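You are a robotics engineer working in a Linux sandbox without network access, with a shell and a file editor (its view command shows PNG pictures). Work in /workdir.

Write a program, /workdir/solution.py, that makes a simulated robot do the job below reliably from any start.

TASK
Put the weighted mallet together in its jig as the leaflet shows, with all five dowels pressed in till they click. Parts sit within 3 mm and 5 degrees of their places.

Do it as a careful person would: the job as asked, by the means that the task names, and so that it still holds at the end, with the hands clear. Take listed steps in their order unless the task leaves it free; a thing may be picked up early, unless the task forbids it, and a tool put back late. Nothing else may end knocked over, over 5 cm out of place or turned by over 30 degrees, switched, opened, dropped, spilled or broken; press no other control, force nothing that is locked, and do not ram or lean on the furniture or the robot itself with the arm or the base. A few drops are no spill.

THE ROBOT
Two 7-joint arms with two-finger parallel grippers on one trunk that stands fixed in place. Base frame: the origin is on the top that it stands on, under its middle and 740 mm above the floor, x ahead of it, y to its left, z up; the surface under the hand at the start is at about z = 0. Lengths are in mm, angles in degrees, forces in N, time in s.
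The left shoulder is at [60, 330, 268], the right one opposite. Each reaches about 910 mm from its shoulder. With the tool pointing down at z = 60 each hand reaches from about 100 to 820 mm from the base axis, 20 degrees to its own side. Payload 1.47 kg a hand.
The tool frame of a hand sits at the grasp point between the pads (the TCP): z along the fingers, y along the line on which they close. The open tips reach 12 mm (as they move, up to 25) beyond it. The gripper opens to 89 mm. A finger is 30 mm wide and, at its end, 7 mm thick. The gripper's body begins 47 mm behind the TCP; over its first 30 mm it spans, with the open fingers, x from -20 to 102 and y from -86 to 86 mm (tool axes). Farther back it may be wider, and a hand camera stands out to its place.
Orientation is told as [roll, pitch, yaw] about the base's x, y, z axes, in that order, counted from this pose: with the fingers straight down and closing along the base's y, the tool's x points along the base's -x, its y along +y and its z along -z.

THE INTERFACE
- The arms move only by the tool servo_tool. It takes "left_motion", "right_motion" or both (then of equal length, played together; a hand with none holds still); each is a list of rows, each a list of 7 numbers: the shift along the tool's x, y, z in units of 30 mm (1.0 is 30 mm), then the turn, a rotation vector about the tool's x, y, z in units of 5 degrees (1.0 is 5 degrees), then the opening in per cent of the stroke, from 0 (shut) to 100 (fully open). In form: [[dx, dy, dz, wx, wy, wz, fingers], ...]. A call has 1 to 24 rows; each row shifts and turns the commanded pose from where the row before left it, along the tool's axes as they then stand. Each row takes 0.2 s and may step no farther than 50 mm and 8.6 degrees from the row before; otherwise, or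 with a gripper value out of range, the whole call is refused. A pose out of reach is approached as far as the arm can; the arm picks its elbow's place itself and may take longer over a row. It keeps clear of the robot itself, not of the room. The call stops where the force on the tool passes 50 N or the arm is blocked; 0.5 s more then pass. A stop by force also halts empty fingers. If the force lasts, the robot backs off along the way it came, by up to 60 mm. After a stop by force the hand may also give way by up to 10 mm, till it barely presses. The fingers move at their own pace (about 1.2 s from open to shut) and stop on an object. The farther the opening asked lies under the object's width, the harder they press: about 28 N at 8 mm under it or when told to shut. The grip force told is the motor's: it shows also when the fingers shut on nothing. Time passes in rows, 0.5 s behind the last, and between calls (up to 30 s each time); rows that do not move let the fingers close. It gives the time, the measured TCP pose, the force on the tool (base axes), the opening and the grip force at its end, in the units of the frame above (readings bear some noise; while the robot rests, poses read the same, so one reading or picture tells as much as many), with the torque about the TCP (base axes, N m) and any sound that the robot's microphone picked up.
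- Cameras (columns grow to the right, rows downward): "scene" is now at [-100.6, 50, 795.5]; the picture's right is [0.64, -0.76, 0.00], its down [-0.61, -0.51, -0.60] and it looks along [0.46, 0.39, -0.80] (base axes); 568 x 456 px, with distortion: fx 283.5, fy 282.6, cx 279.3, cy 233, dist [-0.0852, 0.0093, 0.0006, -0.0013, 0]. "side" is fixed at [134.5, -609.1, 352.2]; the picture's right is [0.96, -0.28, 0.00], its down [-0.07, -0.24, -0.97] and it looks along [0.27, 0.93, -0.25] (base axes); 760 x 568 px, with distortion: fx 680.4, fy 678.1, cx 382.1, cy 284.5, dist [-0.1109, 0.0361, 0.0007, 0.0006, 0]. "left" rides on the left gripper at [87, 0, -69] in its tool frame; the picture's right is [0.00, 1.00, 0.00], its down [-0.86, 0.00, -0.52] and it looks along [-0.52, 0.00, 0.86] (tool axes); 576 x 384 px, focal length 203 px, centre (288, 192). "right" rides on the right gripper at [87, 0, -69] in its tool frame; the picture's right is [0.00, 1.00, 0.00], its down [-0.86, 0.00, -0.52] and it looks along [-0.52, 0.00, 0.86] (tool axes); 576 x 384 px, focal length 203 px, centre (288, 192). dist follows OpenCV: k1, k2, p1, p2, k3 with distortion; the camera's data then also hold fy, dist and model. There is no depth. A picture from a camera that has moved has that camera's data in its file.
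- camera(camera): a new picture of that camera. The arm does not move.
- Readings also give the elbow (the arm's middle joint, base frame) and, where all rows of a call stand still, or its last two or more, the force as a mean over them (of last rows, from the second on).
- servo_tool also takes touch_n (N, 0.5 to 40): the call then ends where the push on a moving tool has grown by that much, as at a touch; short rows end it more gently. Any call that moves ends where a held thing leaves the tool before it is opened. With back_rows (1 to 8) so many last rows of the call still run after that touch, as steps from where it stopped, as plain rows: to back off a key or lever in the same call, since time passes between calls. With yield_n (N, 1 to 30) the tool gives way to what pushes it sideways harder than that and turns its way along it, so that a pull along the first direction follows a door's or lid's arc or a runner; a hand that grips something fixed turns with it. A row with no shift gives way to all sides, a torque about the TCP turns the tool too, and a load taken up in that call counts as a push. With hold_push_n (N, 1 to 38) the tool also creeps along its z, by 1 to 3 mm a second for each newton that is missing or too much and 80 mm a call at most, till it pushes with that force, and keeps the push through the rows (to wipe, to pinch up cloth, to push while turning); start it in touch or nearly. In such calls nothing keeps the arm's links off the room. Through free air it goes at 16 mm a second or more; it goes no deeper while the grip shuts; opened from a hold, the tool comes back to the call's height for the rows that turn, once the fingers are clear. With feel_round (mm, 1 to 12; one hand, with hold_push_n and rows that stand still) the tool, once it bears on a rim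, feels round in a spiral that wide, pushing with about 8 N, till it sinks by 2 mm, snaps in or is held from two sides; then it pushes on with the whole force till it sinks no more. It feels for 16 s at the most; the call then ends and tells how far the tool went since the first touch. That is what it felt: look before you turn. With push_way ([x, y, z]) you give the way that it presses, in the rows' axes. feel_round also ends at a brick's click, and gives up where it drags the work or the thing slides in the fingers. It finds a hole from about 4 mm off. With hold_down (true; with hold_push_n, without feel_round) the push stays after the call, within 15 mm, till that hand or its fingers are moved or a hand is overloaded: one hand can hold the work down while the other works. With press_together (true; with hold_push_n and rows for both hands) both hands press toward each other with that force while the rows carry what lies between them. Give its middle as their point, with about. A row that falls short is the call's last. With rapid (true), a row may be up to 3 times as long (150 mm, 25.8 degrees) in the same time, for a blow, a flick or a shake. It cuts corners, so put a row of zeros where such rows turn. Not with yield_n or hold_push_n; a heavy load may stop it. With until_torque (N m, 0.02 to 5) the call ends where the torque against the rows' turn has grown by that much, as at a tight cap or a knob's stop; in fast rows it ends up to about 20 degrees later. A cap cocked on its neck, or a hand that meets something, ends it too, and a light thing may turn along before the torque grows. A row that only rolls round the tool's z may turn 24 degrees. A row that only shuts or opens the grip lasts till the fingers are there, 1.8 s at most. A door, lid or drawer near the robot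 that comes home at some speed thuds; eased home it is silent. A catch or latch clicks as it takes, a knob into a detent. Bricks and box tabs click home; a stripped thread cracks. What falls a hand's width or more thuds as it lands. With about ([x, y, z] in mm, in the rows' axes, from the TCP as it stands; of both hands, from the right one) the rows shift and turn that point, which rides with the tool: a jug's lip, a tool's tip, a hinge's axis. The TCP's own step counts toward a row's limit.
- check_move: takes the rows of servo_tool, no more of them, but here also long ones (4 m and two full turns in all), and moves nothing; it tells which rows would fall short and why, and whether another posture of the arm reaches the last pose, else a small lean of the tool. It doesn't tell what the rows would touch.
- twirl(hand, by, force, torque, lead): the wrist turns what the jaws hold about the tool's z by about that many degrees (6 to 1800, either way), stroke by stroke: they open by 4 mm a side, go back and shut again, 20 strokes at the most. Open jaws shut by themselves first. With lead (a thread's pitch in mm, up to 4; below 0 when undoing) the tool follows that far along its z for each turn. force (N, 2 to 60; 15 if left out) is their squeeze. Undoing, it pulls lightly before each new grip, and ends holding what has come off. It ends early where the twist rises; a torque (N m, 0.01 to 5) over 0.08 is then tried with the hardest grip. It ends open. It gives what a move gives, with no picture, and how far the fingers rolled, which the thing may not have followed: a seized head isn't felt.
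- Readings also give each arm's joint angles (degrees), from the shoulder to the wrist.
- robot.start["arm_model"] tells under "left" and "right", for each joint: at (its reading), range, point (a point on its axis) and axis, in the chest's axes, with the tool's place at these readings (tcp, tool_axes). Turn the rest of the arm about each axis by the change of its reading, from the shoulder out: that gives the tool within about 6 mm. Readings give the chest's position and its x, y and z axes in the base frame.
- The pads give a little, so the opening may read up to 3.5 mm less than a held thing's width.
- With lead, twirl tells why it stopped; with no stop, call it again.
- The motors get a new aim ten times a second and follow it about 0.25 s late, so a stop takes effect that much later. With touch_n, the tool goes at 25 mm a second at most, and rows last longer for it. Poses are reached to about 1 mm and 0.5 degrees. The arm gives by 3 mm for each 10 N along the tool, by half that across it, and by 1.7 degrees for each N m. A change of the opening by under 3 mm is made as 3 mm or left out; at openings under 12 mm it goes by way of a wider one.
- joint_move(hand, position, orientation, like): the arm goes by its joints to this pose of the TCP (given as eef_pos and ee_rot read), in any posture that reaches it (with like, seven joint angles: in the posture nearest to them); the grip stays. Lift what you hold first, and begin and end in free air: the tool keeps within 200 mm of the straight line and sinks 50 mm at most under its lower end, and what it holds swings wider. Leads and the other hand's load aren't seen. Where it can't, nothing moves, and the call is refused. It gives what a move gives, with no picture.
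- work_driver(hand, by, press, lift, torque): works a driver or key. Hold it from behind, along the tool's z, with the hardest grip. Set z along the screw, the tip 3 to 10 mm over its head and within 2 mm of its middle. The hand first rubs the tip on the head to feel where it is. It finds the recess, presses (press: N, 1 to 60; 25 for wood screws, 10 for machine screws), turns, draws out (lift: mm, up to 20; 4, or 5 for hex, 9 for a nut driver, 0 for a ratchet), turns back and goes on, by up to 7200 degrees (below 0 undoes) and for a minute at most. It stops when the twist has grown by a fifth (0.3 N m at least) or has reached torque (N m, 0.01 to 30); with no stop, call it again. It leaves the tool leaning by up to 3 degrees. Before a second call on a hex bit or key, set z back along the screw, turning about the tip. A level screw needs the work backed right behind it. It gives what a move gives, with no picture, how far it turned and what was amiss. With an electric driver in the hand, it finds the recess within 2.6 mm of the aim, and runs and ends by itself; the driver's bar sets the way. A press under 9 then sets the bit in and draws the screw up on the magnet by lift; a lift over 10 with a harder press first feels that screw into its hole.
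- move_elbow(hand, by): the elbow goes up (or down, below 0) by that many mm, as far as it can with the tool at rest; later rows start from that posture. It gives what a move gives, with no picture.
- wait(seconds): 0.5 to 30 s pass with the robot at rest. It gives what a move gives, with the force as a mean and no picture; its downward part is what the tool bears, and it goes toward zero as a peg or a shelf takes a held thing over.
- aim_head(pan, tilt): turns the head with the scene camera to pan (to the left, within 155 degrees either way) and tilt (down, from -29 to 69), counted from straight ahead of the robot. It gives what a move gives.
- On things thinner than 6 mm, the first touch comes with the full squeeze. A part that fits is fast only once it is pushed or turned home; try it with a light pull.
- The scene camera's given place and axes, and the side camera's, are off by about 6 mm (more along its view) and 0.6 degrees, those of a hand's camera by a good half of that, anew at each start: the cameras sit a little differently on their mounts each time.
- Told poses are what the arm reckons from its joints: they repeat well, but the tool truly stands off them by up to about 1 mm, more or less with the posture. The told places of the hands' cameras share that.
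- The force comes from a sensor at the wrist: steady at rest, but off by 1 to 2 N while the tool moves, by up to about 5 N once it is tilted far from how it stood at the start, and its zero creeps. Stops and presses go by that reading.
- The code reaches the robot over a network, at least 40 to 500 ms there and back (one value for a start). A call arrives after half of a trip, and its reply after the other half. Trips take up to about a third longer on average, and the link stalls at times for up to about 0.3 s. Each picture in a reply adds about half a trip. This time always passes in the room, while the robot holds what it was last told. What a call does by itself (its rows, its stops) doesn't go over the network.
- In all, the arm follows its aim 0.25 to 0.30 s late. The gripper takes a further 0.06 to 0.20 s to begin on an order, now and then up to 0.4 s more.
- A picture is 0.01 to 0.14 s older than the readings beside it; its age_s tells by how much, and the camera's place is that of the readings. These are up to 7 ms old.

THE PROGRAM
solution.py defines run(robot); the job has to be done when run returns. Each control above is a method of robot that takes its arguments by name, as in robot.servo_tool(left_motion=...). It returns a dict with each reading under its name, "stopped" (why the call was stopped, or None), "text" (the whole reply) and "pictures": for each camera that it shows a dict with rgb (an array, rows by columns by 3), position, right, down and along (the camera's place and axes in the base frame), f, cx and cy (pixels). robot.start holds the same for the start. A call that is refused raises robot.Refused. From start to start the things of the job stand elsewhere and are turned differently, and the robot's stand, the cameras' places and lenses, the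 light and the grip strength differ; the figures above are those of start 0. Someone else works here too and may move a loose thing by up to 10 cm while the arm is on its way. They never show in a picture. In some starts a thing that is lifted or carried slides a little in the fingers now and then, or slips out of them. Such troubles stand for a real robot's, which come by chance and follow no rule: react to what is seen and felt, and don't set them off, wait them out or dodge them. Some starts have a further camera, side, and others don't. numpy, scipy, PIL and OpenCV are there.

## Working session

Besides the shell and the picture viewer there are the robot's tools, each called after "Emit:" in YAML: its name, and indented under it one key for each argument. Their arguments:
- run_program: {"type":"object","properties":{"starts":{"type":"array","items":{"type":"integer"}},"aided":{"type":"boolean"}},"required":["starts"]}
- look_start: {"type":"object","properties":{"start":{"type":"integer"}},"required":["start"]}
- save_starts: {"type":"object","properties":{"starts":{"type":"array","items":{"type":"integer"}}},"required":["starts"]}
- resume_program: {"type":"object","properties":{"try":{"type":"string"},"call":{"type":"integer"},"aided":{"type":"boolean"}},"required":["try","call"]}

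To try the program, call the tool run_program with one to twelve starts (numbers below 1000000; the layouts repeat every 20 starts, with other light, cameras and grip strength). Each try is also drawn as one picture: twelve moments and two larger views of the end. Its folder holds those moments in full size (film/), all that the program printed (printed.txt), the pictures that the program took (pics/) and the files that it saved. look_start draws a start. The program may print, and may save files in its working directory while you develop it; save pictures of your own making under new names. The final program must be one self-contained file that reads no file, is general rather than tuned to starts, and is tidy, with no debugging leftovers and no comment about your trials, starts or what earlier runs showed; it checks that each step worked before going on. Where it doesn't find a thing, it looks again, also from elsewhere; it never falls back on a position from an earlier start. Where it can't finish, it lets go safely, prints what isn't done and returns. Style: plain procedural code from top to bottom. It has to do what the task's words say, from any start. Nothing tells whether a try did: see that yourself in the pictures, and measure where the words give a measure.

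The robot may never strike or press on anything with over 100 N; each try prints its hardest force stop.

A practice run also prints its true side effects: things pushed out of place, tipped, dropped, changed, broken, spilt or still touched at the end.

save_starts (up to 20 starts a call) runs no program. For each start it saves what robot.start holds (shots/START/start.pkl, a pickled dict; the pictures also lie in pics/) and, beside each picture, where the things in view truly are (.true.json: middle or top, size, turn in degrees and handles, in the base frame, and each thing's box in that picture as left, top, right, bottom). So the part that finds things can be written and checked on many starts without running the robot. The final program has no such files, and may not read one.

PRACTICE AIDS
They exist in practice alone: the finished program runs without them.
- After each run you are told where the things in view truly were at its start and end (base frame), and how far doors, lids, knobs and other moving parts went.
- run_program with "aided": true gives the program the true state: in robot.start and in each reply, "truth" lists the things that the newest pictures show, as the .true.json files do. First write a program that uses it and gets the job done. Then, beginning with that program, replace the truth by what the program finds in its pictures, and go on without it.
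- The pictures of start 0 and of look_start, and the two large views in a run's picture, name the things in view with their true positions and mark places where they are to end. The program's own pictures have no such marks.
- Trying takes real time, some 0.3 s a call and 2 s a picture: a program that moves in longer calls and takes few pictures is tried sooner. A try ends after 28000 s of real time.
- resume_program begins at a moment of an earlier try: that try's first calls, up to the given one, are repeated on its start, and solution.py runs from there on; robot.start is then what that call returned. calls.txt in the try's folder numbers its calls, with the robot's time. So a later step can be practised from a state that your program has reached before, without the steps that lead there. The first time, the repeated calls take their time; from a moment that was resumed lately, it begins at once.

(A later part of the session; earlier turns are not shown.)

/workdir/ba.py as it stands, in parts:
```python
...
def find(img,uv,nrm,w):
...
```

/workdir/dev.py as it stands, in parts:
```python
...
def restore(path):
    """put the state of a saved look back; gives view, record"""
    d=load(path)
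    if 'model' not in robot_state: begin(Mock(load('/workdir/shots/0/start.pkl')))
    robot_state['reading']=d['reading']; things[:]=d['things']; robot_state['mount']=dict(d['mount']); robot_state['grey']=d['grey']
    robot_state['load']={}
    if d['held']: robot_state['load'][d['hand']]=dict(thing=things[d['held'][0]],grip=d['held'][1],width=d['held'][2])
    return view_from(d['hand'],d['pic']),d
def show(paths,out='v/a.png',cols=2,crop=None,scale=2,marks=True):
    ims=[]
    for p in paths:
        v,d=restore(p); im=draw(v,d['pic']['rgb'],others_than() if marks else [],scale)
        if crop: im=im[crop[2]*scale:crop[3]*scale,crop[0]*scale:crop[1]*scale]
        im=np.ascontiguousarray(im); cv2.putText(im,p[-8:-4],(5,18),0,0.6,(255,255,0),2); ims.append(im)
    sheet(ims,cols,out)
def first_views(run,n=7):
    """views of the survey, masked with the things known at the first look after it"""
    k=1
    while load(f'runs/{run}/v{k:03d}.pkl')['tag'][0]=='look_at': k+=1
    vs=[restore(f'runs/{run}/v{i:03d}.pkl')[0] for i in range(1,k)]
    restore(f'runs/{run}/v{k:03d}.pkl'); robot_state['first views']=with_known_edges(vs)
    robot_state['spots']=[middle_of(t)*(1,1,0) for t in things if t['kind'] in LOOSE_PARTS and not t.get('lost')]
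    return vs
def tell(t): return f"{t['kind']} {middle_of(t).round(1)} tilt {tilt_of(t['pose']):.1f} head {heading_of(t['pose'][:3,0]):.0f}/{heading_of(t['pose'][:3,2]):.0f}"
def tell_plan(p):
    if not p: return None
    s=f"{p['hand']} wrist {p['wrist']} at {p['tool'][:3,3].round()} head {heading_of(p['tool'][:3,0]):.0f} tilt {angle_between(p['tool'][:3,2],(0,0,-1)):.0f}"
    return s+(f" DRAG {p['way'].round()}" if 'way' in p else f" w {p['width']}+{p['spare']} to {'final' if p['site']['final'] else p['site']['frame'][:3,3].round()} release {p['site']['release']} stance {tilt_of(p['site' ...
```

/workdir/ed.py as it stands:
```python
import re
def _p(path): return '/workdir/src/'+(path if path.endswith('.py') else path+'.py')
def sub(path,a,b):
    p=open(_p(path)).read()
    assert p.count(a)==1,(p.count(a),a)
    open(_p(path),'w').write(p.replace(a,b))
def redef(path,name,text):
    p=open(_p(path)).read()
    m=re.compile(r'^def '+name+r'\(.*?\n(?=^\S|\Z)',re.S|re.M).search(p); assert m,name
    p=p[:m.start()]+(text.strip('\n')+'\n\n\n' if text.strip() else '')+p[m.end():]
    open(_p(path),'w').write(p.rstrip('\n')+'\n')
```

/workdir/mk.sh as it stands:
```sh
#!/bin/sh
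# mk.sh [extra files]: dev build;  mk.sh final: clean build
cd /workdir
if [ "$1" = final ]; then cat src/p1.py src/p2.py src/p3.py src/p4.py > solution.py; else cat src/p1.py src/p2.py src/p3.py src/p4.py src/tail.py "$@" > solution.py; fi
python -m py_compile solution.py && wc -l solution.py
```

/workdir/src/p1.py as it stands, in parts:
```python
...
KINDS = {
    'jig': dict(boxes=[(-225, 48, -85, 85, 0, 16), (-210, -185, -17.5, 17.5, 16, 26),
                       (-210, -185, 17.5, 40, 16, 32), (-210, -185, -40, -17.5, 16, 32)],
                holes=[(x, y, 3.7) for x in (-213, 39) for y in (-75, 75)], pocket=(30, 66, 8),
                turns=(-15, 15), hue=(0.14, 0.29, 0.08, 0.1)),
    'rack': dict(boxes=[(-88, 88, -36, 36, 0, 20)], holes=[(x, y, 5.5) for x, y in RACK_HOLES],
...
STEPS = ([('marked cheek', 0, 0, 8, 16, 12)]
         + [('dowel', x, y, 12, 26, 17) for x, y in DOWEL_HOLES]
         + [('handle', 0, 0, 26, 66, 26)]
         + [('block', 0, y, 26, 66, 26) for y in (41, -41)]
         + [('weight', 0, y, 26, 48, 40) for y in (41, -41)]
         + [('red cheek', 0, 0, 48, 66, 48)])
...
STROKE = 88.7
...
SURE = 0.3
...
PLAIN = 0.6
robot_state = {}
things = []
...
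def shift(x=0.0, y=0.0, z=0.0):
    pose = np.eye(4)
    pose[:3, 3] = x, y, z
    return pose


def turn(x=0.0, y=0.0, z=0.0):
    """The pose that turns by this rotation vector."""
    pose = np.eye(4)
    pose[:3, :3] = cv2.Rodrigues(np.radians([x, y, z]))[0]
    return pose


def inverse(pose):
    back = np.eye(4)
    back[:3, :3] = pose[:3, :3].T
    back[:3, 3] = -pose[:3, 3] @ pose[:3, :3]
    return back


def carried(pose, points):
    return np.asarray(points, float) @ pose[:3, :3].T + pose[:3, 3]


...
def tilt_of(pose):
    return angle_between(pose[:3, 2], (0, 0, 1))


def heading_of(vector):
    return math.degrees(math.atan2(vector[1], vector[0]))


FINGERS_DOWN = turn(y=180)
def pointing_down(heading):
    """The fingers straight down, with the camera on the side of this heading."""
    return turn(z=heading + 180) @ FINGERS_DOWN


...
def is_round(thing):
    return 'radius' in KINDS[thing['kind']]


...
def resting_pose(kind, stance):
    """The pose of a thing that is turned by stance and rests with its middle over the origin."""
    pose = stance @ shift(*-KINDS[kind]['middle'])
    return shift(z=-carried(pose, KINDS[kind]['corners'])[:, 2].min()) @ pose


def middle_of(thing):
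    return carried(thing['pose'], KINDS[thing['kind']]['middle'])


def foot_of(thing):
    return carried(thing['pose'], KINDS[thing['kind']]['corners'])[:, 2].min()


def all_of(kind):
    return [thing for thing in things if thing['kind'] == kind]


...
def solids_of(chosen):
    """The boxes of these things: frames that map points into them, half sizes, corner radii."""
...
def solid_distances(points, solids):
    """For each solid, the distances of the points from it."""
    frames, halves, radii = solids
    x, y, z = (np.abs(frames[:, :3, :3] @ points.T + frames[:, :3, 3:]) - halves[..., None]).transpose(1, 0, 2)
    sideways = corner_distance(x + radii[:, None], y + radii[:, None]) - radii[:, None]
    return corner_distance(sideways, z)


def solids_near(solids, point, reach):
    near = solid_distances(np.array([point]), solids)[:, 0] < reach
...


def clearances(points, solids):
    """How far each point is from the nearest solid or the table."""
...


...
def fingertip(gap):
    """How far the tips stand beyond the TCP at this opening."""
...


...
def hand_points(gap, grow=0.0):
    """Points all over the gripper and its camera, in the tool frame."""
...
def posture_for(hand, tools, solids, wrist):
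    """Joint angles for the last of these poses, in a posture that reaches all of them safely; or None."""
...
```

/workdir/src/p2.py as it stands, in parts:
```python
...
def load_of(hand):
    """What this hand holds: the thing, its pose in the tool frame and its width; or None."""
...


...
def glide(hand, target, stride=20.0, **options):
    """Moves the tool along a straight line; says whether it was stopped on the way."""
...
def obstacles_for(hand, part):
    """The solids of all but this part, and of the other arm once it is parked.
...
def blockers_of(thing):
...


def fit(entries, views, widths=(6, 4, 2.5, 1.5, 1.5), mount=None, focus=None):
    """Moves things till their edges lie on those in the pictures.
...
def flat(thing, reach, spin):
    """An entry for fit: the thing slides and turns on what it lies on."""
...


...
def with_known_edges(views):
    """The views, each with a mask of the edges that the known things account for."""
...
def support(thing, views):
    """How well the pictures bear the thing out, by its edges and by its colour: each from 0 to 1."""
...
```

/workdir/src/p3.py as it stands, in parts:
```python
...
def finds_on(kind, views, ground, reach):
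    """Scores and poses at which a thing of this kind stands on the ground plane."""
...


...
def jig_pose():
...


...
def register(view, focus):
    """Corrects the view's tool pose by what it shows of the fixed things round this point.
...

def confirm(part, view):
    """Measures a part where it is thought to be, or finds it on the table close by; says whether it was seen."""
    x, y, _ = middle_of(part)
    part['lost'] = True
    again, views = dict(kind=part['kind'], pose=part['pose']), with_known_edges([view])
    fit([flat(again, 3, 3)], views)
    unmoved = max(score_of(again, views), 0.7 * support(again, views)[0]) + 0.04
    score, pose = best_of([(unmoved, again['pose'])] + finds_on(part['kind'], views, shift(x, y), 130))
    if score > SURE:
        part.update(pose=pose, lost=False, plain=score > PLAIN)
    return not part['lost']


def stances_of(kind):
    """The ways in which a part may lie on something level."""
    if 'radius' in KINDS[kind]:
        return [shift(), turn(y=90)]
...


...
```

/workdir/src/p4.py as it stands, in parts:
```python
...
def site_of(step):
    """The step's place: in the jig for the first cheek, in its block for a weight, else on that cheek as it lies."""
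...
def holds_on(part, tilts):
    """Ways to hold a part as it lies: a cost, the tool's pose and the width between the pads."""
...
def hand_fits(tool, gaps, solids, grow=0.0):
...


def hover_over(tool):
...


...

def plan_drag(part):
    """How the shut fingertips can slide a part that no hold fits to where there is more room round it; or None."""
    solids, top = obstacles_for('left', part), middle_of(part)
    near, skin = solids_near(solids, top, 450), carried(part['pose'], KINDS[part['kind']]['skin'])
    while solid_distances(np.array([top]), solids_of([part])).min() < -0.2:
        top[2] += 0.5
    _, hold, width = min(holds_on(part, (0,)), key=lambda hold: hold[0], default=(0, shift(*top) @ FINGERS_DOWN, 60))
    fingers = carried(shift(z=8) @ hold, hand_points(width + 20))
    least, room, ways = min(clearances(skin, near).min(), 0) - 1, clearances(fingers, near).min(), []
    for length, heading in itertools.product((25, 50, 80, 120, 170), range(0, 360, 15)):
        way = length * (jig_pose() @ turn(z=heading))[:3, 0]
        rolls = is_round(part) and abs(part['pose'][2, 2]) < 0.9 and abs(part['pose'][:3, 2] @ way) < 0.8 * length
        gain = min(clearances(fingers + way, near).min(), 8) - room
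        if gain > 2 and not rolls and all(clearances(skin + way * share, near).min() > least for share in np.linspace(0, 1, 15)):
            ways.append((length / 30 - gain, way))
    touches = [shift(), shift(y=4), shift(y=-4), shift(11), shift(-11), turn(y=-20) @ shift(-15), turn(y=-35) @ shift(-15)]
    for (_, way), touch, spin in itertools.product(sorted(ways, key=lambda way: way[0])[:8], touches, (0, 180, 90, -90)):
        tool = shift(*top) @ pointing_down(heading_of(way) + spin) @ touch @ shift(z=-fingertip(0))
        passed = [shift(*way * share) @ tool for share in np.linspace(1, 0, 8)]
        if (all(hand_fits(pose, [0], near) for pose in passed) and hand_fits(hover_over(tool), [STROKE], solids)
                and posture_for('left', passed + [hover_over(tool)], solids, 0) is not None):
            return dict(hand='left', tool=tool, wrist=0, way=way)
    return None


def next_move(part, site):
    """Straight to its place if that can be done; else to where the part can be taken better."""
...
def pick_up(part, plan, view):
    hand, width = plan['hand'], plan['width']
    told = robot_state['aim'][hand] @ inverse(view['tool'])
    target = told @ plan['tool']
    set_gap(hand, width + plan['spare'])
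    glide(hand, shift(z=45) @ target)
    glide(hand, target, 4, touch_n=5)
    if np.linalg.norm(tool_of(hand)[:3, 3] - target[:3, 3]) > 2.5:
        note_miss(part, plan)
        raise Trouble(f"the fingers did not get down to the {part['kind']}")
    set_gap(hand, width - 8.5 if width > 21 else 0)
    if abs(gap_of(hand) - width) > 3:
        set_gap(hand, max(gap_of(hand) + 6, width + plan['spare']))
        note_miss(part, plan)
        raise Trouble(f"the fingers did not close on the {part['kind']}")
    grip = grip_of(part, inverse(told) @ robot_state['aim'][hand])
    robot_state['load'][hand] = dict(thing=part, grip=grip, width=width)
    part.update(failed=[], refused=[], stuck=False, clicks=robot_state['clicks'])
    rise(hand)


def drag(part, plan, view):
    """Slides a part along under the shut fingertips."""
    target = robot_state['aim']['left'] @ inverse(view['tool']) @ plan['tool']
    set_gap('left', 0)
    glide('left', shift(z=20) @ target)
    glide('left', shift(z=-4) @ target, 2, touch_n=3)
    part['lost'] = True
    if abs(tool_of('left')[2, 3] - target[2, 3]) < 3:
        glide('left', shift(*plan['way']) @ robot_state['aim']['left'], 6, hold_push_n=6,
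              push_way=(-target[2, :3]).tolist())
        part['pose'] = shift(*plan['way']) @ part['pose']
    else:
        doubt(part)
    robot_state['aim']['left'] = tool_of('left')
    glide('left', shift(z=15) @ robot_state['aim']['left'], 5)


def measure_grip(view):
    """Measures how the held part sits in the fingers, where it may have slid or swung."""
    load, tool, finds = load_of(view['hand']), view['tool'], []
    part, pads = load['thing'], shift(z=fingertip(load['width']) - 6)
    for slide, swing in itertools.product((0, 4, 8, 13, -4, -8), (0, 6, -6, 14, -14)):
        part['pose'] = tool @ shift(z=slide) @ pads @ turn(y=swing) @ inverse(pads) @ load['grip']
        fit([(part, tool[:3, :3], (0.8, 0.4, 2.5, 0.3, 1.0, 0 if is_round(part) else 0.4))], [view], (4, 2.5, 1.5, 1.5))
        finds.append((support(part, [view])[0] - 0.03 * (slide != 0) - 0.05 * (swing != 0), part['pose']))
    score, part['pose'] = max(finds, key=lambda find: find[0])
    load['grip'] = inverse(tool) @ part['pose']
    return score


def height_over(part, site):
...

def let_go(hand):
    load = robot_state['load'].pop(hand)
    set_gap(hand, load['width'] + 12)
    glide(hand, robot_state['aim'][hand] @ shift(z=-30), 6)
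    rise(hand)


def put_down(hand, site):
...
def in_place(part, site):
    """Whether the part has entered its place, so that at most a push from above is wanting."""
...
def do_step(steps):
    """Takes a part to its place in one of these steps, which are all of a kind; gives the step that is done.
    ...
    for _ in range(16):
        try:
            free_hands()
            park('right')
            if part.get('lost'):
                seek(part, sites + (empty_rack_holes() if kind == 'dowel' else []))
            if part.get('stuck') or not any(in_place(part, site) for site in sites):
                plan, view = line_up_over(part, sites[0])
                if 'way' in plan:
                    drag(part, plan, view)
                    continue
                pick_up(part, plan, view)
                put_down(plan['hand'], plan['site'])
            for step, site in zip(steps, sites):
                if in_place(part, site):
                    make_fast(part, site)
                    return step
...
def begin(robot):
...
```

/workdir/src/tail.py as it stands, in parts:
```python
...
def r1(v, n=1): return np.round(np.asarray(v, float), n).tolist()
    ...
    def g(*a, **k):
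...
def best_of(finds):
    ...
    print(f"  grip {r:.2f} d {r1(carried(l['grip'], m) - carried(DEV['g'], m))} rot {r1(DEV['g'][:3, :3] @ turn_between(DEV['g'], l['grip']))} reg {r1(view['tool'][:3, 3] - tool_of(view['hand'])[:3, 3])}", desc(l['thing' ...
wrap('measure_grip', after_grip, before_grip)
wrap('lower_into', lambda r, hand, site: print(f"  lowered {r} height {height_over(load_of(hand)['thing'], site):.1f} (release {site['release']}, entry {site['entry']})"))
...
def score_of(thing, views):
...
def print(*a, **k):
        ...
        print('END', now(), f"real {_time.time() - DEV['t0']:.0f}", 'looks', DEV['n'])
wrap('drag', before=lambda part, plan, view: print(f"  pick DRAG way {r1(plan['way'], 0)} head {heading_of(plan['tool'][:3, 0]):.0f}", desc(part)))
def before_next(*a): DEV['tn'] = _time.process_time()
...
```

```bash
cd /workdir && python - <<'EOF'
from ed import *
redef('p4','measure_grip','''
def measure_grip(view):
    """Measures how the held part sits in the fingers, where it may have slid or swung since it was taken."""
    load, tool, finds = load_of(view['hand']), view['tool'], []
    part, pads = load['thing'], shift(z=fingertip(load['width']) - 6)
    for slide, swing in itertools.product((0, 4, 8, 13), (0, 6, -6, 13, -13)):
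        part['pose'] = tool @ shift(z=slide) @ pads @ turn(y=swing) @ inverse(pads) @ load['first grip']
        fit([(part, tool[:3, :3], (0.8, 0.4, 2.5, 0.3, 1.0, 0 if is_round(part) else 0.4))], [view], (4, 2.5, 1.5, 1.5))
        finds.append((support(part, [view])[0] - 0.1 * (slide != 0) - 0.1 * (swing != 0), part['pose']))
    score, part['pose'] = max(finds, key=lambda find: find[0])
    load['grip'] = inverse(tool) @ part['pose']
    return score
''')
sub('p4',"robot_state['load'][hand] = dict(thing=part, grip=grip, width=width)","robot_state['load'][hand] = {'thing': part, 'grip': grip, 'first grip': grip, 'width': width}")
redef('p4','plan_drag','''
def slid(point, way, twist):
    """The motion that twists a thing about the upright through this point and shifts it along the way."""
    return shift(*point + way) @ turn(z=twist) @ shift(*-point)


def plan_drag(part):
    """How the shut fingertips can slide or twist a part that no hold fits, so that it gets more room; or None."""
    solids, top = obstacles_for('left', part), middle_of(part)
    near, skin = solids_near(solids, top, 450), carried(part['pose'], KINDS[part['kind']]['skin'])
    while solid_distances(np.array([top]), solids_of([part])).min() < -0.2:
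        top[2] += 0.5
    _, hold, width = min(holds_on(part, (0,)), key=lambda hold: hold[0], default=(0, shift(*top) @ FINGERS_DOWN, 60))
    fingers, axis = carried(shift(z=8) @ hold, hand_points(width + 20)), part['pose'][:3, 2]
    least, room, ways = min(clearances(skin, near).min(), 0) - 1, clearances(fingers, near).min(), []
    slides = [(length, heading_of(jig_pose()[:3, 0]) + heading, 0)
              for length in (25, 50, 80, 120, 170) for heading in range(0, 360, 15)]
    for length, heading, twist in slides + [(0, heading_of(axis), twist) for twist in range(-80, 81, 10)]:
        way = length * turn(z=heading)[:3, 0]
        rolls = is_round(part) and abs(axis[2]) < 0.9 and abs(axis @ way) < 0.8 * length
        motions = [slid(top, way * share, twist * share) for share in np.linspace(1, 0, 15)]
        gain = min(clearances(carried(motions[0], fingers), near).min(), 8) - room
        if gain > 2 and not rolls and all(clearances(carried(motion, skin), near).min() > least for motion in motions):
            ways.append((length / 30 + abs(twist) / 40 - gain, heading, motions[::2]))
    ways = sorted(ways, key=lambda way: way[0])[:8]
    touches = [shift(), shift(y=4), shift(y=-4), shift(11), shift(-11), turn(y=-20) @ shift(-15), turn(y=-35) @ shift(-15)]
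    for (_, heading, motions), touch, spin in itertools.product(ways, touches, (0, 180, 90, -90)):
        tool = shift(*top) @ pointing_down(heading + spin) @ touch @ shift(z=-fingertip(0))
        passed = [motion @ tool for motion in motions]
        if (all(hand_fits(pose, [0], near) for pose in passed) and hand_fits(hover_over(tool), [STROKE], solids)
                and posture_for('left', passed + [hover_over(tool)], solids, 0) is not None):
            return dict(hand='left', tool=tool, wrist=0, motion=motions[0])
    return None
''')
sub('p4','"""Slides a part along under the shut fingertips."""','"""Slides or twists a part under the shut fingertips."""')
sub('p4',"""        glide('left', shift(*plan['way']) @ robot_state['aim']['left'], 6, hold_push_n=6,
              push_way=(-target[2, :3]).tolist())
        part['pose'] = shift(*plan['way']) @ part['pose']""","""        end = robot_state['aim']['left'] @ inverse(plan['tool']) @ plan['motion'] @ plan['tool']
        glide('left', end, 6, hold_push_n=6, push_way=(-target[2, :3]).tolist())
        part['pose'] = plan['motion'] @ part['pose']""")
sub('p4',"if 'way' in plan:","if 'motion' in plan:")
sub('tail.py',"""f"  pick DRAG way {r1(plan['way'], 0)} head""","""f"  pick DRAG way {r1(carried(plan['motion'], middle_of(part)) - middle_of(part), 0)} twist {heading_of(plan['motion'][:3, 0]):.0f} head""")
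s=open('dev.py').read()
s=s.replace("""f" DRAG {p['way'].round()}" if 'way' in p""","""f" DRAG {(carried(p['motion'],p['tool'][:3,3])-p['tool'][:3,3]).round()} twist {heading_of(p['motion'][:3,0]):.0f}" if 'motion' in p""")
s=s.replace("dict(thing=things[d['held'][0]],grip=d['held'][1],width=d['held'][2])","{'thing':things[d['held'][0]],'grip':d['held'][1],'first grip':d['held'][1],'width':d['held'][2]}")
open('dev.py','w').write(s)
EOF
grep -n "look 7[0-9] \|look 8[0-4] " runs/032_start731/log.txt | tr '\n' ';'
cat > t46.py <<'EOF'
exec(open('dev.py').read())
import sys
from multiprocessing import Pool
first_views('032_start731')
v,d=restore('runs/032_start731/v085.pkl')
part=[t for t in all_of('weight') if not t.get('fixed')][0]
site=site_of([s for s in STEPS if s[0]=='weight' and s[2]==-41][0])
part.update(failed=[],refused=[],doubted=[],lost=False)
print(tell(part)); t=time.time()
p=next_move(part,site); print(tell_plan(p),time.time()-t)
part['pose']=p['motion']@part['pose']; print(tell(part)); print(tell_plan(next_move(part,site)))
EOF
python t46.py
```

```text
259:    look 70 look_at [712s];260:    look 71 look_at [716s];263:    look 72 look_at [724s];264:    look 73 look_at [728s];265:    look 74 look_at [732s];268:    look 75 line_up_over [741s];274:    look 76 look_at [768s];275:    look 77 look_at [772s];276:    look 78 look_at [776s];279:    look 79 look_at [785s];280:    look 80 look_at [789s];281:    look 81 look_at [792s];286:    look 82 look_at [804s];287:    look 83 look_at [808s];288:    look 84 look_at [811s];weight [369.7 247.8  10. ] tilt 90.0 head 137/137
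left wrist 0 at [370. 248.  44.] head 137 tilt 0 DRAG [0. 0. 0.] twist -50 4.217059850692749
weight [369.7 247.8  10. ] tilt 90.0 head 87/87
left wrist 0 at [369. 241.  33.] head 87 tilt 45 w 20+11 to [355. 296.  16.] release 13 stance 0
```

```bash
cd /workdir && cat > t47.py <<'EOF'
exec(open('dev.py').read())
import sys
from multiprocessing import Pool
kind=sys.argv[1]; N=int(sys.argv[2]); run=sys.argv[3]; look_n=int(sys.argv[4])
first_views(run)
def one(seed):
    rng=np.random.default_rng(seed)
    v,d=restore(f'runs/{run}/v{look_n:03d}.pkl')
    part=[t for t in all_of(kind) if not t.get('fixed')][0]
    steps=[s for s in STEPS if s[0]==kind]
    site=site_of(steps[-1])
    part.update(failed=[],refused=[],doubted=[],lost=False)
    J=jig_pose()
    st=stances_of(kind)
    while True:
        stance=st[rng.integers(1 if kind=='dowel' else 0,len(st))]
        pose=J@shift(rng.uniform(-250,80),rng.uniform(-220,110),rng.choice([0,0,16]))@turn(z=rng.uniform(0,360))@resting_pose(kind,stance)
        part['pose']=pose
        pts=carried(pose,KINDS[kind]['skin']); pts=np.vstack([pts,(pts+middle_of(part))/2,middle_of(part)])
        sol=blockers_of(part)
        if clearances(pts,sol).min()<-0.3: continue
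        foot=foot_of(part)
        if foot>5 and solid_distances(np.array([middle_of(part)*(1,1,0)+(0,0,15)]),sol).min()>0: continue
        up=pts[pts[:,2]>foot+6]
        if solid_distances(up,sol).min()<5: break
    start=f"{carried(inverse(J),middle_of(part)).round()} tilt {tilt_of(pose):.0f} head {heading_of(pose[:3,2] if is_round(part) else pose[:3,0]):.0f}"
    log=[]
    for _ in range(4):
        try: p=next_move(part,site)
        except Trouble: return False,start,log
        if 'motion' not in p: return True,start,log
        log.append(tell_plan(p).split('DRAG')[1]); part['pose']=p['motion']@part['pose']
    return False,start,log
with Pool(2) as pool: R=pool.map(one,range(N),chunksize=1)
print(kind,sum(r[0] for r in R),'of',N,'drags',sum(bool(r[2]) for r in R),'twists',sum(any('twist 0' not in l and 'twist -0' not in l for l in r[2]) for r in R))
for r in R:
    if not r[0]: print(r[1],r[2])
EOF
grep -n "STEP" -A2 runs/032_start731/log.txt | grep "look" | tr '\n' ';'; time OMP_NUM_THREADS=1 timeout 570 python t47.py weight 80 032_start731 85
```

```text
37-    look 9 line_up_over [68s];49-    look 13 line_up_over [104s];69-    look 18 line_up_over [173s];89-    look 23 line_up_over [238s];106-    look 27 line_up_over [307s];167-    look 46 line_up_over [447s];185-    look 50 line_up_over [511s];237-    look 63 line_up_over [639s];253-    look 68 line_up_over [693s];weight 80 of 80 drags 7 twists 0
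real	2m4.972s
user	4m4.040s
sys	0m0.646s
```

```bash
cd /workdir && (time OMP_NUM_THREADS=1 timeout 570 python t47.py dowel 120 032_start731 27) 2>&1 | grep -v "^$\|user\|sys"
```

```text
dowel 118 of 120 drags 11 twists 2
[-202. -132.    5.] tilt 90 head -13 []
[-246. -124.    5.] tilt 90 head 108 []
real	1m8.954s
```

```bash
cd /workdir && grep -n "STEP\|line_up" runs/032_start731/log.txt | sed -n '14,24p' | cut -c1-80; (time OMP_NUM_THREADS=1 timeout 570 python t47.py block 80 032_start731 58) 2>&1 | grep -v "^$\|user\|sys"
```

```text
184:STEP ('handle', 0, 0) [507s] real 338
185:    look 50 line_up_over [511s]
198:STEP ('block', 0, 41) [543s] real 356
201:    look 54 line_up_over [551s]
217:STEP ('block', 0, -41) [587s] real 378
220:    look 58 line_up_over [597s]
236:STEP ('weight', 0, 41) [634s] real 406
237:    look 63 line_up_over [639s]
252:STEP ('weight', 0, -41) [689s] real 441
253:    look 68 line_up_over [693s]
268:    look 75 line_up_over [741s]
block 80 of 80 drags 1 twists 0
real	8m52.080s
```

```bash
cd /workdir && cat > mkres.py <<'EOF'
"""mkres.py run look : writes src/x_res.py, which goes on from that look of a dev run; prints the call to resume at"""
exec(open('dev.py').read())
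import base64, sys, zlib
run,n=sys.argv[1],int(sys.argv[2])
first_views(run); v,d=restore(f'runs/{run}/v{n:03d}.pkl')
cams=[l.split()[0] for l in open(f'runs/{run}/calls.txt') if 'camera' in l]
def plain(o):
    if isinstance(o,np.ndarray): return {'__a':o.tolist()}
    if isinstance(o,dict): return {k:plain(x) for k,x in o.items()}
    if isinstance(o,(list,tuple)): return [plain(x) for x in o]
    if isinstance(o,np.generic): return o.item()
    return o
S=plain(dict(things=d['things'],mount=d['mount'],grey=d['grey'],spots=robot_state['spots'],model=load('shots/0/start.pkl')['arm_model']))
open('src/x_res.py','w').write(f'''

# ======== dev only: resume
import json
def _hook(o): return np.array(o['__a']) if '__a' in o else o
_S = json.loads({json.dumps(json.dumps(S))}, object_hook=_hook)
def _run(robot):
    robot.start['arm_model'] = _S['model']
    robot.start.update({{k: v for k, v in robot.wait(seconds=0.5).items() if k != 'pictures'}})
    begin(robot)
    things[:] = _S['things']
    robot_state.update(mount=_S['mount'], grey={{h: g.astype(np.float32) for h, g in _S['grey'].items()}}, spots=_S['spots'], calibrated={{'left'}})
    robot_state['first views'] = []
    to_do = [s for s in STEPS if not any(t.get('fixed') and in_place(t, site_of(s)) for t in all_of(s[0]))]
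    print('The rest:', [s[0] for s in to_do])
    try:
        while to_do:
            to_do.remove(do_step([step for step in to_do if step[0] == to_do[0][0]]))
        print('The mallet is put together.')
    except Trouble as trouble:
        print('Giving up', trouble)
''')
print('resume at call',cams[n-1])
EOF
python mkres.py 032_start731 81 && ./mk.sh src/x_res.py
```

```text
resume at call 524
1853 solution.py
```

Emit:
resume_program:
  try: "032_start731"
  call: 524
  aided: true

```text
start 731: the program ran to its end; ended at 1139 s after 202 calls; force stops 0; side effects: none; picture: runs/033_start731/film.png
truly, at the start (base frame, mm): marked cheek middle [174.0, 608.0, 9.0], turned 135.0 degrees; mallet handle middle [393.0, 511.0, 11.0], turned -102.0 degrees; red cheek middle [446.0, 664.0, 9.0], turned 130.0 degrees; core block middle [185.0, 236.0, 11.0], turned 16.0 degrees; brass weight middle [433.0, 97.0, 11.0], turned 23.0 degrees; core block middle [571.0, 101.0, 11.0], turned 58.0 degrees; brass weight middle [270.0, 237.0, 11.0], turned -111.0 degrees; dowel middle [308.0, 212.0, 31.0], turned -90.0 degrees; dowel middle [344.0, 168.0, 31.0], turned -90.0 degrees; dowel middle [380.0, 212.0, 31.0], turned -90.0 degrees; dowel middle [416.0, 168.0, 31.0], turned -90.0 degrees; dowel middle [452.0, 212.0, 31.0], turned -90.0 degrees; vice screw middle [376.0, -51.0, 18.0], turned -89.0 degrees; vice screw middle [376.0, -121.0, 18.0], turned -91.0 degrees; leaflet middle [664.0, 427.0, 133.0], turned -86.0 degrees; vice screw middle [376.0, -186.0, 18.0], turned -88.0 degrees
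truly, at the end (base frame, mm): marked cheek middle [465.0, 351.0, 17.0], turned -90.0 degrees; mallet handle middle [371.0, 351.0, 37.0], turned -90.0 degrees; red cheek middle [465.0, 351.0, 57.0], turned -90.0 degrees; core block middle [465.0, 392.0, 37.0], turned 90.0 degrees; brass weight middle [465.0, 310.0, 37.0], turned 99.0 degrees; core block middle [465.0, 310.0, 37.0], turned 91.0 degrees; brass weight middle [465.0, 393.0, 37.0], turned -109.0 degrees; dowel middle [446.0, 392.0, 39.0], turned -84.0 degrees; dowel middle [446.0, 310.0, 39.0], turned -82.0 degrees; dowel middle [465.0, 351.0, 38.0], turned -81.0 degrees; dowel middle [485.0, 392.0, 39.0], turned -86.0 degrees; dowel middle [485.0, 310.0, 39.0], turned -91.0 degrees; leaflet middle [664.0, 427.0, 133.0], turned -86.0 degrees; padauk socket knob middle [365.0, -532.0, 17.0], turned -68.0 degrees; vice screw middle [376.0, -186.0, 18.0], turned -88.0 degrees; walnut socket knob middle [365.0, -668.0, 17.0], turned -79.0 degrees
The rest: ['weight', 'red cheek']
Trying again, as the weight slipped out of the fingers.
Trying again, as the weight slipped out of the fingers.
The mallet is put together.
END [1139s] real 418 looks 40
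```

```bash
cd /workdir && grep -v "jm \|look " runs/033_start731/log.txt | cut -c1-170 | head -48
```

```text
The rest: ['weight', 'red cheek']
STEP ('weight', 0, -41) [794s] real 252
  seek weight [355.2, 296.0, 99.9] yaw 45.2 tilt 0.2 [794s]
  anyhow 150 0.50 (3 views) weight [370.2, 247.4, 10.0] yaw 135.8 tilt 90.0 | err [1.2, -0.6, -0.0] ttilt 90
  anyhow 150 0.02 (3 views) weight [464.0, 308.9, 37.0] yaw 0.3 tilt 0.1 | err [-1.0, -84.1, 0.0] ttilt 0
  anyhow 24 0.61 (3 views) weight [369.7, 247.5, 10.0] yaw 137.9 tilt 90.0 | err [0.7, -0.5, -0.0] ttilt 90
  seek found weight [369.7, 247.5, 10.0] yaw 137.9 tilt 90.0 | err [0.7, -0.5, -0.0] ttilt 90
  confirm True [0.81, 0.75] weight [370.1, 246.9, 10.0] yaw 136.9 tilt 90.0 | err [1.1, -1.1, -0.0] ttilt 90
  pick DRAG way [0.0, -0.0, 0.0] twist -50 head 137 weight [370.1, 246.9, 10.0] yaw 136.9 tilt 90.0 | err [1.1, -1.1, -0.0] ttilt 90
    servo [369.7, 248.0, 44.3] aim [369.7, 247.9, 40.6] F [0.4, 0.4, 1.8] gap 0.0  stopped in row 12 (left hand): the force on the tool changed by as muc
  seek weight [370.1, 246.9, 10.0] yaw 86.9 tilt 90.0 | err [1.1, -1.1, -0.0] ttilt 90 [856s]
  anyhow 150 0.65 (3 views) weight [369.0, 247.8, 10.0] yaw 90.4 tilt 90.0 | err [-0.0, -0.2, 0.0] ttilt 90
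  anyhow 150 0.06 (3 views) weight [464.0, 375.8, 58.5] yaw 0.0 tilt 0.0 | err [-1.0, -17.2, 21.5] ttilt 0
  anyhow 24 0.64 (3 views) weight [368.7, 247.7, 10.0] yaw 89.3 tilt 90.0 | err [-0.3, -0.3, 0.0] ttilt 90
  seek found weight [368.7, 247.7, 10.0] yaw 89.3 tilt 90.0 | err [-0.3, -0.3, 0.0] ttilt 90
  confirm True [0.77, 0.37] weight [368.8, 247.0, 10.0] yaw 89.2 tilt 90.0 | err [-0.2, -1.0, 0.0] ttilt 90
  pick left spare [355.0, 296.0, 16.0] head 89 tilt 45 w 20+11 tcp [-23.3, 0.0, 3.4]
Trying again, as the weight slipped out of the fingers.
  seek weight [368.8, 247.5, 75.0] yaw -47.7 tilt 89.7 | err [-0.2, -0.5, 65.0] ttilt 90 [912s]
  anyhow 150 0.63 (3 views) weight [368.6, 248.7, 10.0] yaw 90.4 tilt 90.0 | err [-0.4, -0.3, 0.0] ttilt 90
  anyhow 150 0.07 (3 views) weight [460.9, 359.4, 76.0] yaw 78.3 tilt 90.0 | err [-4.1, -33.6, 39.0] ttilt 0
  anyhow 24 0.66 (3 views) weight [368.7, 248.6, 10.0] yaw 89.4 tilt 90.0 | err [-0.3, -0.4, 0.0] ttilt 90
  seek found weight [368.7, 248.6, 10.0] yaw 89.4 tilt 90.0 | err [-0.3, -0.4, 0.0] ttilt 90
  confirm True [0.32, 0.32] weight [368.6, 248.1, 10.5] yaw 0.0 tilt 0.0 | err [-0.4, -0.9, 0.5] ttilt 90
  confirm True [0.68, 0.64] weight [368.8, 248.3, 10.5] yaw 0.0 tilt 0.0 | err [-0.2, -0.7, 0.5] ttilt 90
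  pick left final head -90 tilt 10 w 20+11 tcp [0.0, -1.8, 38.8]
Trying again, as the weight slipped out of the fingers.
  seek weight [368.3, 248.0, 47.6] yaw -0.4 tilt 0.4 | err [-0.7, -1.0, 37.6] ttilt 90 [973s]
  anyhow 150 0.69 (3 views) weight [371.1, 250.5, 10.0] yaw 90.5 tilt 90.0 | err [0.1, -0.5, 0.0] ttilt 90
  anyhow 150 0.04 (3 views) weight [462.1, 360.5, 76.5] yaw 0.0 tilt 0.0 | err [-2.9, -32.5, 39.5] ttilt 0
  anyhow 24 0.70 (3 views) weight [371.2, 250.7, 10.0] yaw 90.4 tilt 90.0 | err [0.2, -0.3, 0.0] ttilt 90
  seek found weight [371.2, 250.7, 10.0] yaw 90.4 tilt 90.0 | err [0.2, -0.3, 0.0] ttilt 90
  confirm True [0.68, 0.47, 0.0] weight [371.6, 250.3, 10.0] yaw 91.2 tilt 90.0 | err [0.6, -0.7, 0.0] ttilt 90
  pick left spare [355.0, 296.0, 16.0] head -89 tilt 45 w 20+11 tcp [-23.3, -0.0, 3.4]
    servo [338.3, 279.2, 44.6] aim [338.5, 279.1, 43.6] F [0.3, 0.2, 0.5] gap 20.1  stopped in row 12 (left hand): the force on the tool changed by as muc
  confirm True [0.81, 0.0, 0.0] weight [355.3, 293.0, 26.5] yaw 45.3 tilt 0.0 | err [-0.7, -1.0, -0.5] ttilt 0
  pick left final head 0 tilt 0 w 20+12 tcp [0.0, 0.0, 34.1]
  grip 0.68 d [-0.1, 0.1, 0.2] rot [0.0, -0.1, -0.0] reg [-0.3, -0.6, -0.2] weight [464.4, 309.0, 92.1] yaw 45.3 tilt 0.2 | err [-0.6, -1.0, 0.1] ttilt 0
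  grip 0.61 d [0.2, 0.0, -0.2] rot [0.0, 0.2, 0.0] reg [-0.6, -0.3, -0.6] weight [464.7, 309.1, 65.3] yaw 45.3 tilt 0.4 | err [-0.3, -0.9, 0.3] ttilt 0
  lowered True height 13.4 (release 14, entry 22)
  inspect 2.6 [0.9, 0.9, 0.9, 0.16, 0.08, 0.14, 0.07] off [-0.5, 0.1, 2.6] weight [464.3, 309.3, 39.1] yaw 0.3 tilt 0.0 | err [-0.7, -0.7, 2.1] ttilt 0
    servo [464.0, 309.1, 72.5] aim [464.3, 309.3, 65.4] F [0.7, 0.7, 1.0] gap 0.0  stopped in row 19 (left hand): the force on the tool changed by as muc
  pushed to 10 N: tcp z 72.5 clicks 0
  pressed 10: felt 1.1
  inspect 0.5 [1.17, 1.17, 0.8, 0.18, 0.13, 0.26, 0.22] off [0.0, -0.1, 0.5] weight [464.9, 309.1, 37.0] yaw 0.3 tilt 0.0 | err [-0.1, -0.9, 0.0] ttilt 0
STEP ('red cheek', 0, 0) [1096s] real 398
  confirm True [0.85, 0.81, 0.47] red cheek [446.5, 663.7, 9.0] yaw 40.1 tilt 0.0 | err [0.5, -0.3, 0.0] dyaw 0.1 ttilt 0
  pick left final head -50 tilt 10 w 58.0+12 tcp [0.0, -1.1, 26.4]
```

```bash
cd /workdir && grep -B1 "confirm True \[0.32\|confirm True \[0.68, 0.64\|confirm True \[0.77, 0.37" runs/033_start731/log.txt | grep look; python - <<'EOF'
exec(open('/workdir/dev.py').read())
show([f'runs/033_start731/v{n:03d}.pkl' for n in (14,21,22)],cols=3,crop=(208,368,60,260),scale=4)
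EOF
```

```text
    look 14 line_up_over [895s]
    look 21 line_up_over [952s]
    look 22 line_up_over [961s]
```

View /workdir/v/a.png

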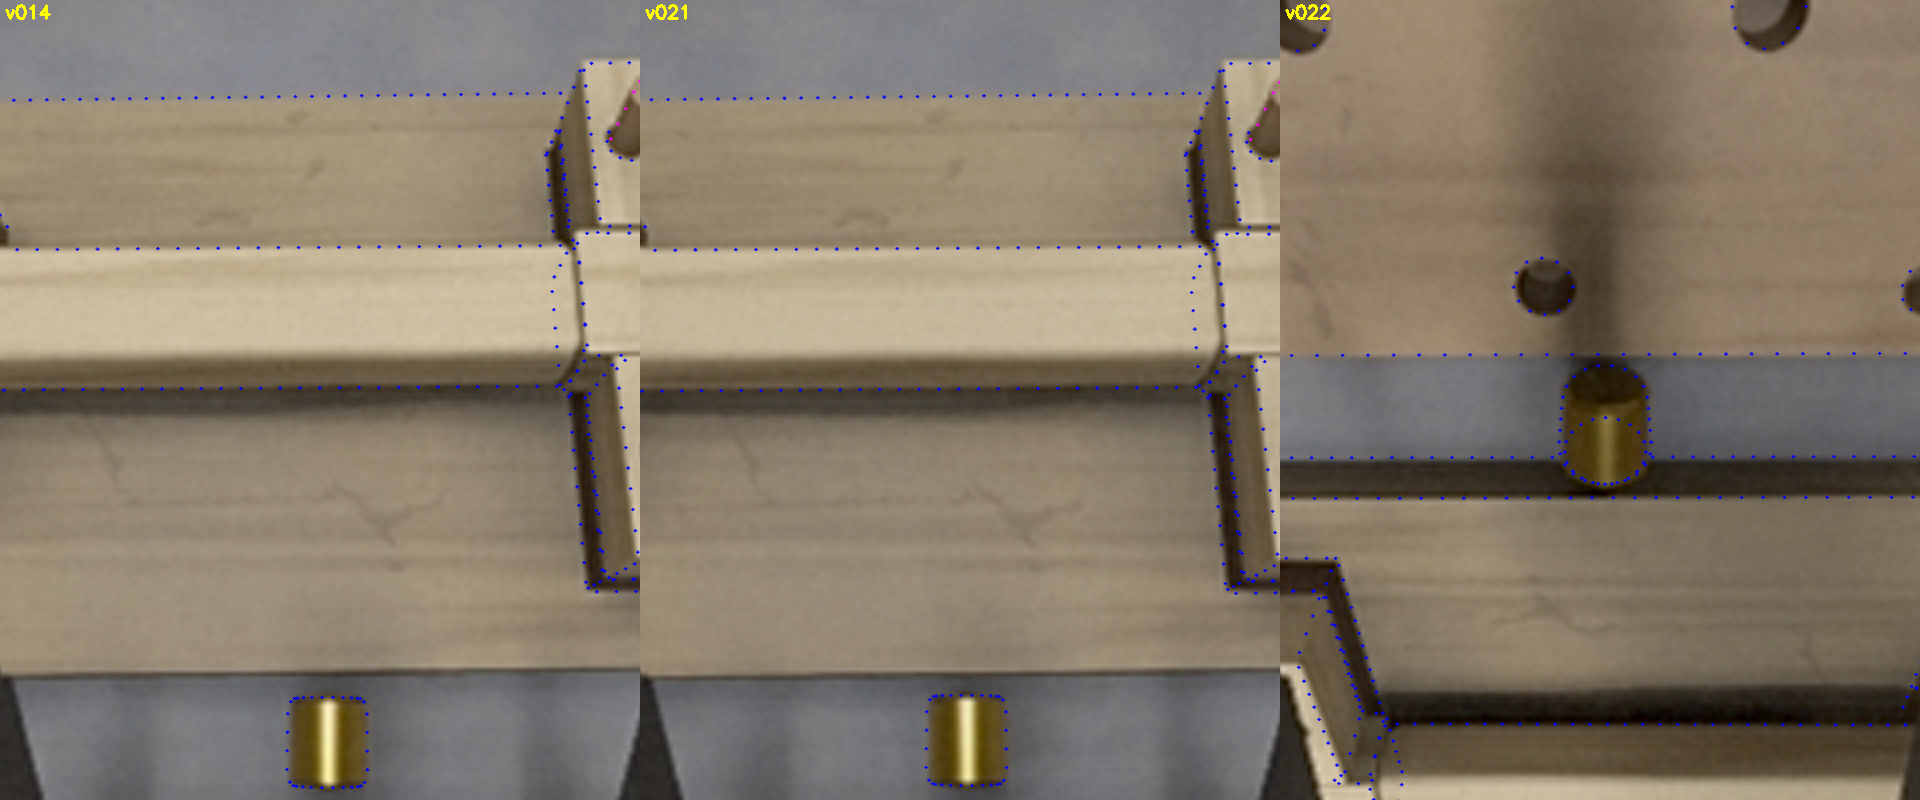

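```bash
cd /workdir && cat > t48.py <<'EOF'
exec(open('/workdir/dev.py').read())
for n in (14,21):
    v,d=restore(f'runs/033_start731/v{n:03d}.pkl')
    part=[t for t in all_of('weight') if not t.get('fixed')][0]
    print(n,tell(part),support(part,[v]))
    t0=v['tool'].copy(); register(v,middle_of(part)); print('  reg',(v['tool'][:3,3]-t0[:3,3]).round(2),support(part,[v]))
    part['lost']=True
    again,views=dict(kind='weight',pose=part['pose']),with_known_edges([v])
    for w in (6,4,2.5,1.5,1.5):
        fit([flat(again,3,3)],views,(w,)); print('  ',w,tell(again),np.round(support(again,views),2))
    again=dict(kind='weight',pose=part['pose']); fit([flat(again,3,3)],views); print('  all',tell(again),np.round(support(again,views),2))
EOF
python t48.py
```

```text
14 weight [368.7 247.7  10. ] tilt 90.0 head 89/89 (np.float64(0.5611796248584284), np.float64(0.6223823457799826))
  reg [-0.09 -0.7   0.48] (np.float64(0.4840752659024579), np.float64(0.612100778150503))
   6 weight [368.7 247.7  10. ] tilt 90.0 head 87/87 [0.47 0.61]
   4 weight [368.8 246.9  10. ] tilt 90.0 head 88/88 [0.57 0.63]
   2.5 weight [368.8 247.   10. ] tilt 90.0 head 89/89 [0.58 0.63]
   1.5 weight [368.8 247.   10. ] tilt 90.0 head 89/89 [0.58 0.63]
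   1.5 weight [368.8 247.   10. ] tilt 90.0 head 89/89 [0.57 0.63]
  all weight [368.8 247.   10. ] tilt 90.0 head 89/89 [0.58 0.63]
21 weight [368.7 248.6  10. ] tilt 90.0 head 89/89 (np.float64(0.5003966870497227), np.float64(0.5786287924776858))
  reg [-0.15 -0.74  0.43] (np.float64(0.4253026674301593), np.float64(0.5644973516910251))
   6 weight [368.7 250.1  10. ] tilt 90.0 head 90/90 [0.21 0.47]
   4 weight [368.7 252.8  10. ] tilt 90.0 head 90/90 [0.31 0.35]
   2.5 weight [368.7 253.7  10. ] tilt 90.0 head 90/90 [0.4  0.34]
   1.5 weight [368.8 253.6  10. ] tilt 90.0 head 90/90 [0.4  0.35]
   1.5 weight [368.8 253.6  10. ] tilt 90.0 head 90/90 [0.4  0.35]
  all weight [368.8 253.6  10. ] tilt 90.0 head 89/89 [0.39 0.35]
```

```bash
cd /workdir && python - <<'EOF'
from ed import *
redef('p3','confirm','''
def confirm(part, view):
    """Measures a part where it is thought to be, or finds it on the table close by; says whether it was seen."""
    x, y, _ = middle_of(part)
    part['lost'] = True
    views = with_known_edges([view])
    finds = finds_on(part['kind'], views, shift(x, y), 130) if tilt_of(part['pose']) < 45 else []
    for widths in ((6, 4, 2.5, 1.5, 1.5), (2.5, 1.5, 1.5)):
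        again = dict(kind=part['kind'], pose=part['pose'])
        fit([flat(again, 3, 3)], views, widths)
        finds.append((max(score_of(again, views), 0.7 * support(again, views)[0]) + 0.04, again['pose']))
    score, pose = best_of(finds)
    if score > SURE:
        part.update(pose=pose, lost=False, plain=score > PLAIN)
    return not part['lost']
''')
sub('p4',"""                let_go(hand)
                part['lost'] = True
            else:
                load['awkward'] = True
                put_down(hand, site)
""","""                let_go(hand)
            else:
                load['awkward'] = True
                put_down(hand, site)
            part['lost'] = True
""")
EOF
./mk.sh; for r in 752 773 878; do echo "== $r"; grep -v "jm \|look " runs/032_start$r/log.txt | grep -B5 -A7 "Trying again" | cut -c1-175; done
```

```text
1835 solution.py
== 752
  inspect -1.0 [0.5, 0.48, 0.42, 0.49, 0.47] off [0.2, 0.0, -1.0] dowel [484.5, 209.1, 38.0] yaw -0.5 tilt 0.0
STEP ('handle', 0, 0) [450s] real 296
  confirm True [0.72, 0.68, 0.62] handle [297.8, 385.2, 11.0] yaw 6.4 tilt 0.0
  pick left final head 6 tilt 0 w 32.0+12 tcp [-88.0, 0.0, 31.6]
    servo [304.4, 385.9, 45.6] aim [304.3, 385.6, 31.4] F [-0.7, 0.2, 1.2] gap 44.0  stopped in row 11 (left hand): the force on the tool changed by as muc
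Trying again, as the fingers did not get down to the handle.
  confirm True [0.62, 0.46, 0.39] handle [353.4, 371.6, 11.0] yaw 8.2 tilt 0.0
  confirm True [0.73, 0.69, 0.64] handle [353.8, 371.8, 11.0] yaw 8.2 tilt 0.0
  pick left final head 8 tilt 0 w 32.0+11 tcp [-88.0, 0.0, 31.6]
  grip 0.73 d [-0.3, 0.0, 0.6] rot [-0.1, 0.3, -0.0] reg [0.6, 0.9, -0.4] handle [371.3, 250.9, 92.0] yaw 0.3 tilt 0.4
  grip 0.74 d [-0.0, 0.0, 0.0] rot [-0.1, -0.0, -0.0] reg [0.5, 0.7, -0.5] handle [371.2, 250.1, 84.6] yaw -0.2 tilt 0.3
    servo [377.0, 249.3, 58.2] aim [376.5, 249.1, 54.9] F [-0.3, 0.7, 0.3] gap 31.9  stopped in row 2 (left hand): the force on the tool changed by as much
  lowered True height -0.0 (release 0, entry 40)
== 773
  centred [0.7, 0.6]
  inspect 0.7 [0.85, 0.84, 0.24, 0.23, 0.28, 0.26, 0.24, 0.18, 0.23, 0.22, 0.22] off [0.1, 0.5, 0.7] block [415.1, 141.1, 37.7] yaw -0.1 tilt 0.0
STEP ('block', 0, -41) [583s] real 384
  confirm True [0.92, 0.88] block [416.7, -209.4, 11.0] yaw 26.0 tilt 0.0
  pick left final head -64 tilt 0 w 58.0+12 tcp [0.0, 0.0, 28.1]
Trying again, as the fingers did not close on the block.
  confirm True [0.85, 0.08, 0.08] block [384.8, -140.2, 11.0] yaw 27.5 tilt 0.0
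  confirm True [0.91, 0.87, 0.12] block [384.7, -140.5, 11.0] yaw 27.6 tilt 0.0
  pick left final head -62 tilt 0 w 58.0+12 tcp [0.0, 0.0, 28.1]
  grip 0.80 d [-0.2, 0.0, -0.2] rot [0.1, 0.2, -0.1] reg [0.3, -0.3, 0.3] block [415.3, 58.1, 93.5] yaw 179.9 tilt 0.1
  grip 0.82 d [-0.0, -0.0, 0.0] rot [0.0, 0.0, -0.0] reg [0.0, -0.6, 0.2] block [415.2, 58.6, 83.6] yaw 179.9 tilt 0.2
    servo [414.5, 58.9, 54.4] aim [414.3, 59.3, 50.4] F [-0.4, -0.4, 1.1] gap 57.9  stopped in row 2 (left hand): the force on the tool changed by as much
  lowered True height 0.5 (release 0, entry 40)
== 878
  centred [-0.1, -0.6]
  inspect 0.7 [0.71, 0.71, 0.19, 0.15, 0.24, 0.26, 0.26, 0.25, 0.22, 0.24, 0.24] off [0.4, 0.6, 0.7] block [465.6, 141.9, 37.7] yaw 0.4 tilt 0.3
STEP ('block', 0, -41) [569s] real 360
  confirm True [0.82, 0.78, 0.21] block [457.1, -200.8, 11.0] yaw 161.8 tilt 0.0
  pick left final head 72 tilt 0 w 58.0+12 tcp [0.0, 0.0, 28.1]
Trying again, as the fingers did not close on the block.
  confirm True [0.8, 0.23, 0.21] block [362.6, -191.7, 11.0] yaw 158.0 tilt 0.0
  confirm True [0.81, 0.77, 0.09] block [362.8, -191.6, 11.0] yaw 158.1 tilt 0.0
  pick left final head 68 tilt 0 w 58.0+12 tcp [0.0, 0.0, 28.1]
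  grip 0.70 d [-0.4, -0.1, 1.3] rot [-0.1, -0.1, 0.0] reg [1.1, 0.4, 0.4] block [466.8, 58.4, 92.7] yaw 180.0 tilt 0.1
  grip 0.75 d [0.0, 0.0, -0.0] rot [-0.0, 0.1, -0.0] reg [1.1, 0.2, 0.5] block [465.7, 60.2, 83.5] yaw -179.5 tilt 0.2
  grip 0.75 d [-0.0, 0.0, 0.0] rot [-0.0, -0.2, -0.0] reg [1.3, 0.1, 0.7] block [465.9, 59.2, 84.3] yaw -179.5 tilt 0.5
    servo [464.4, 59.3, 55.5] aim [464.0, 59.3, 52.1] F [-0.5, 0.3, 0.4] gap 58.0  stopped in row 24 (left hand): the force on the tool changed by as muc
```

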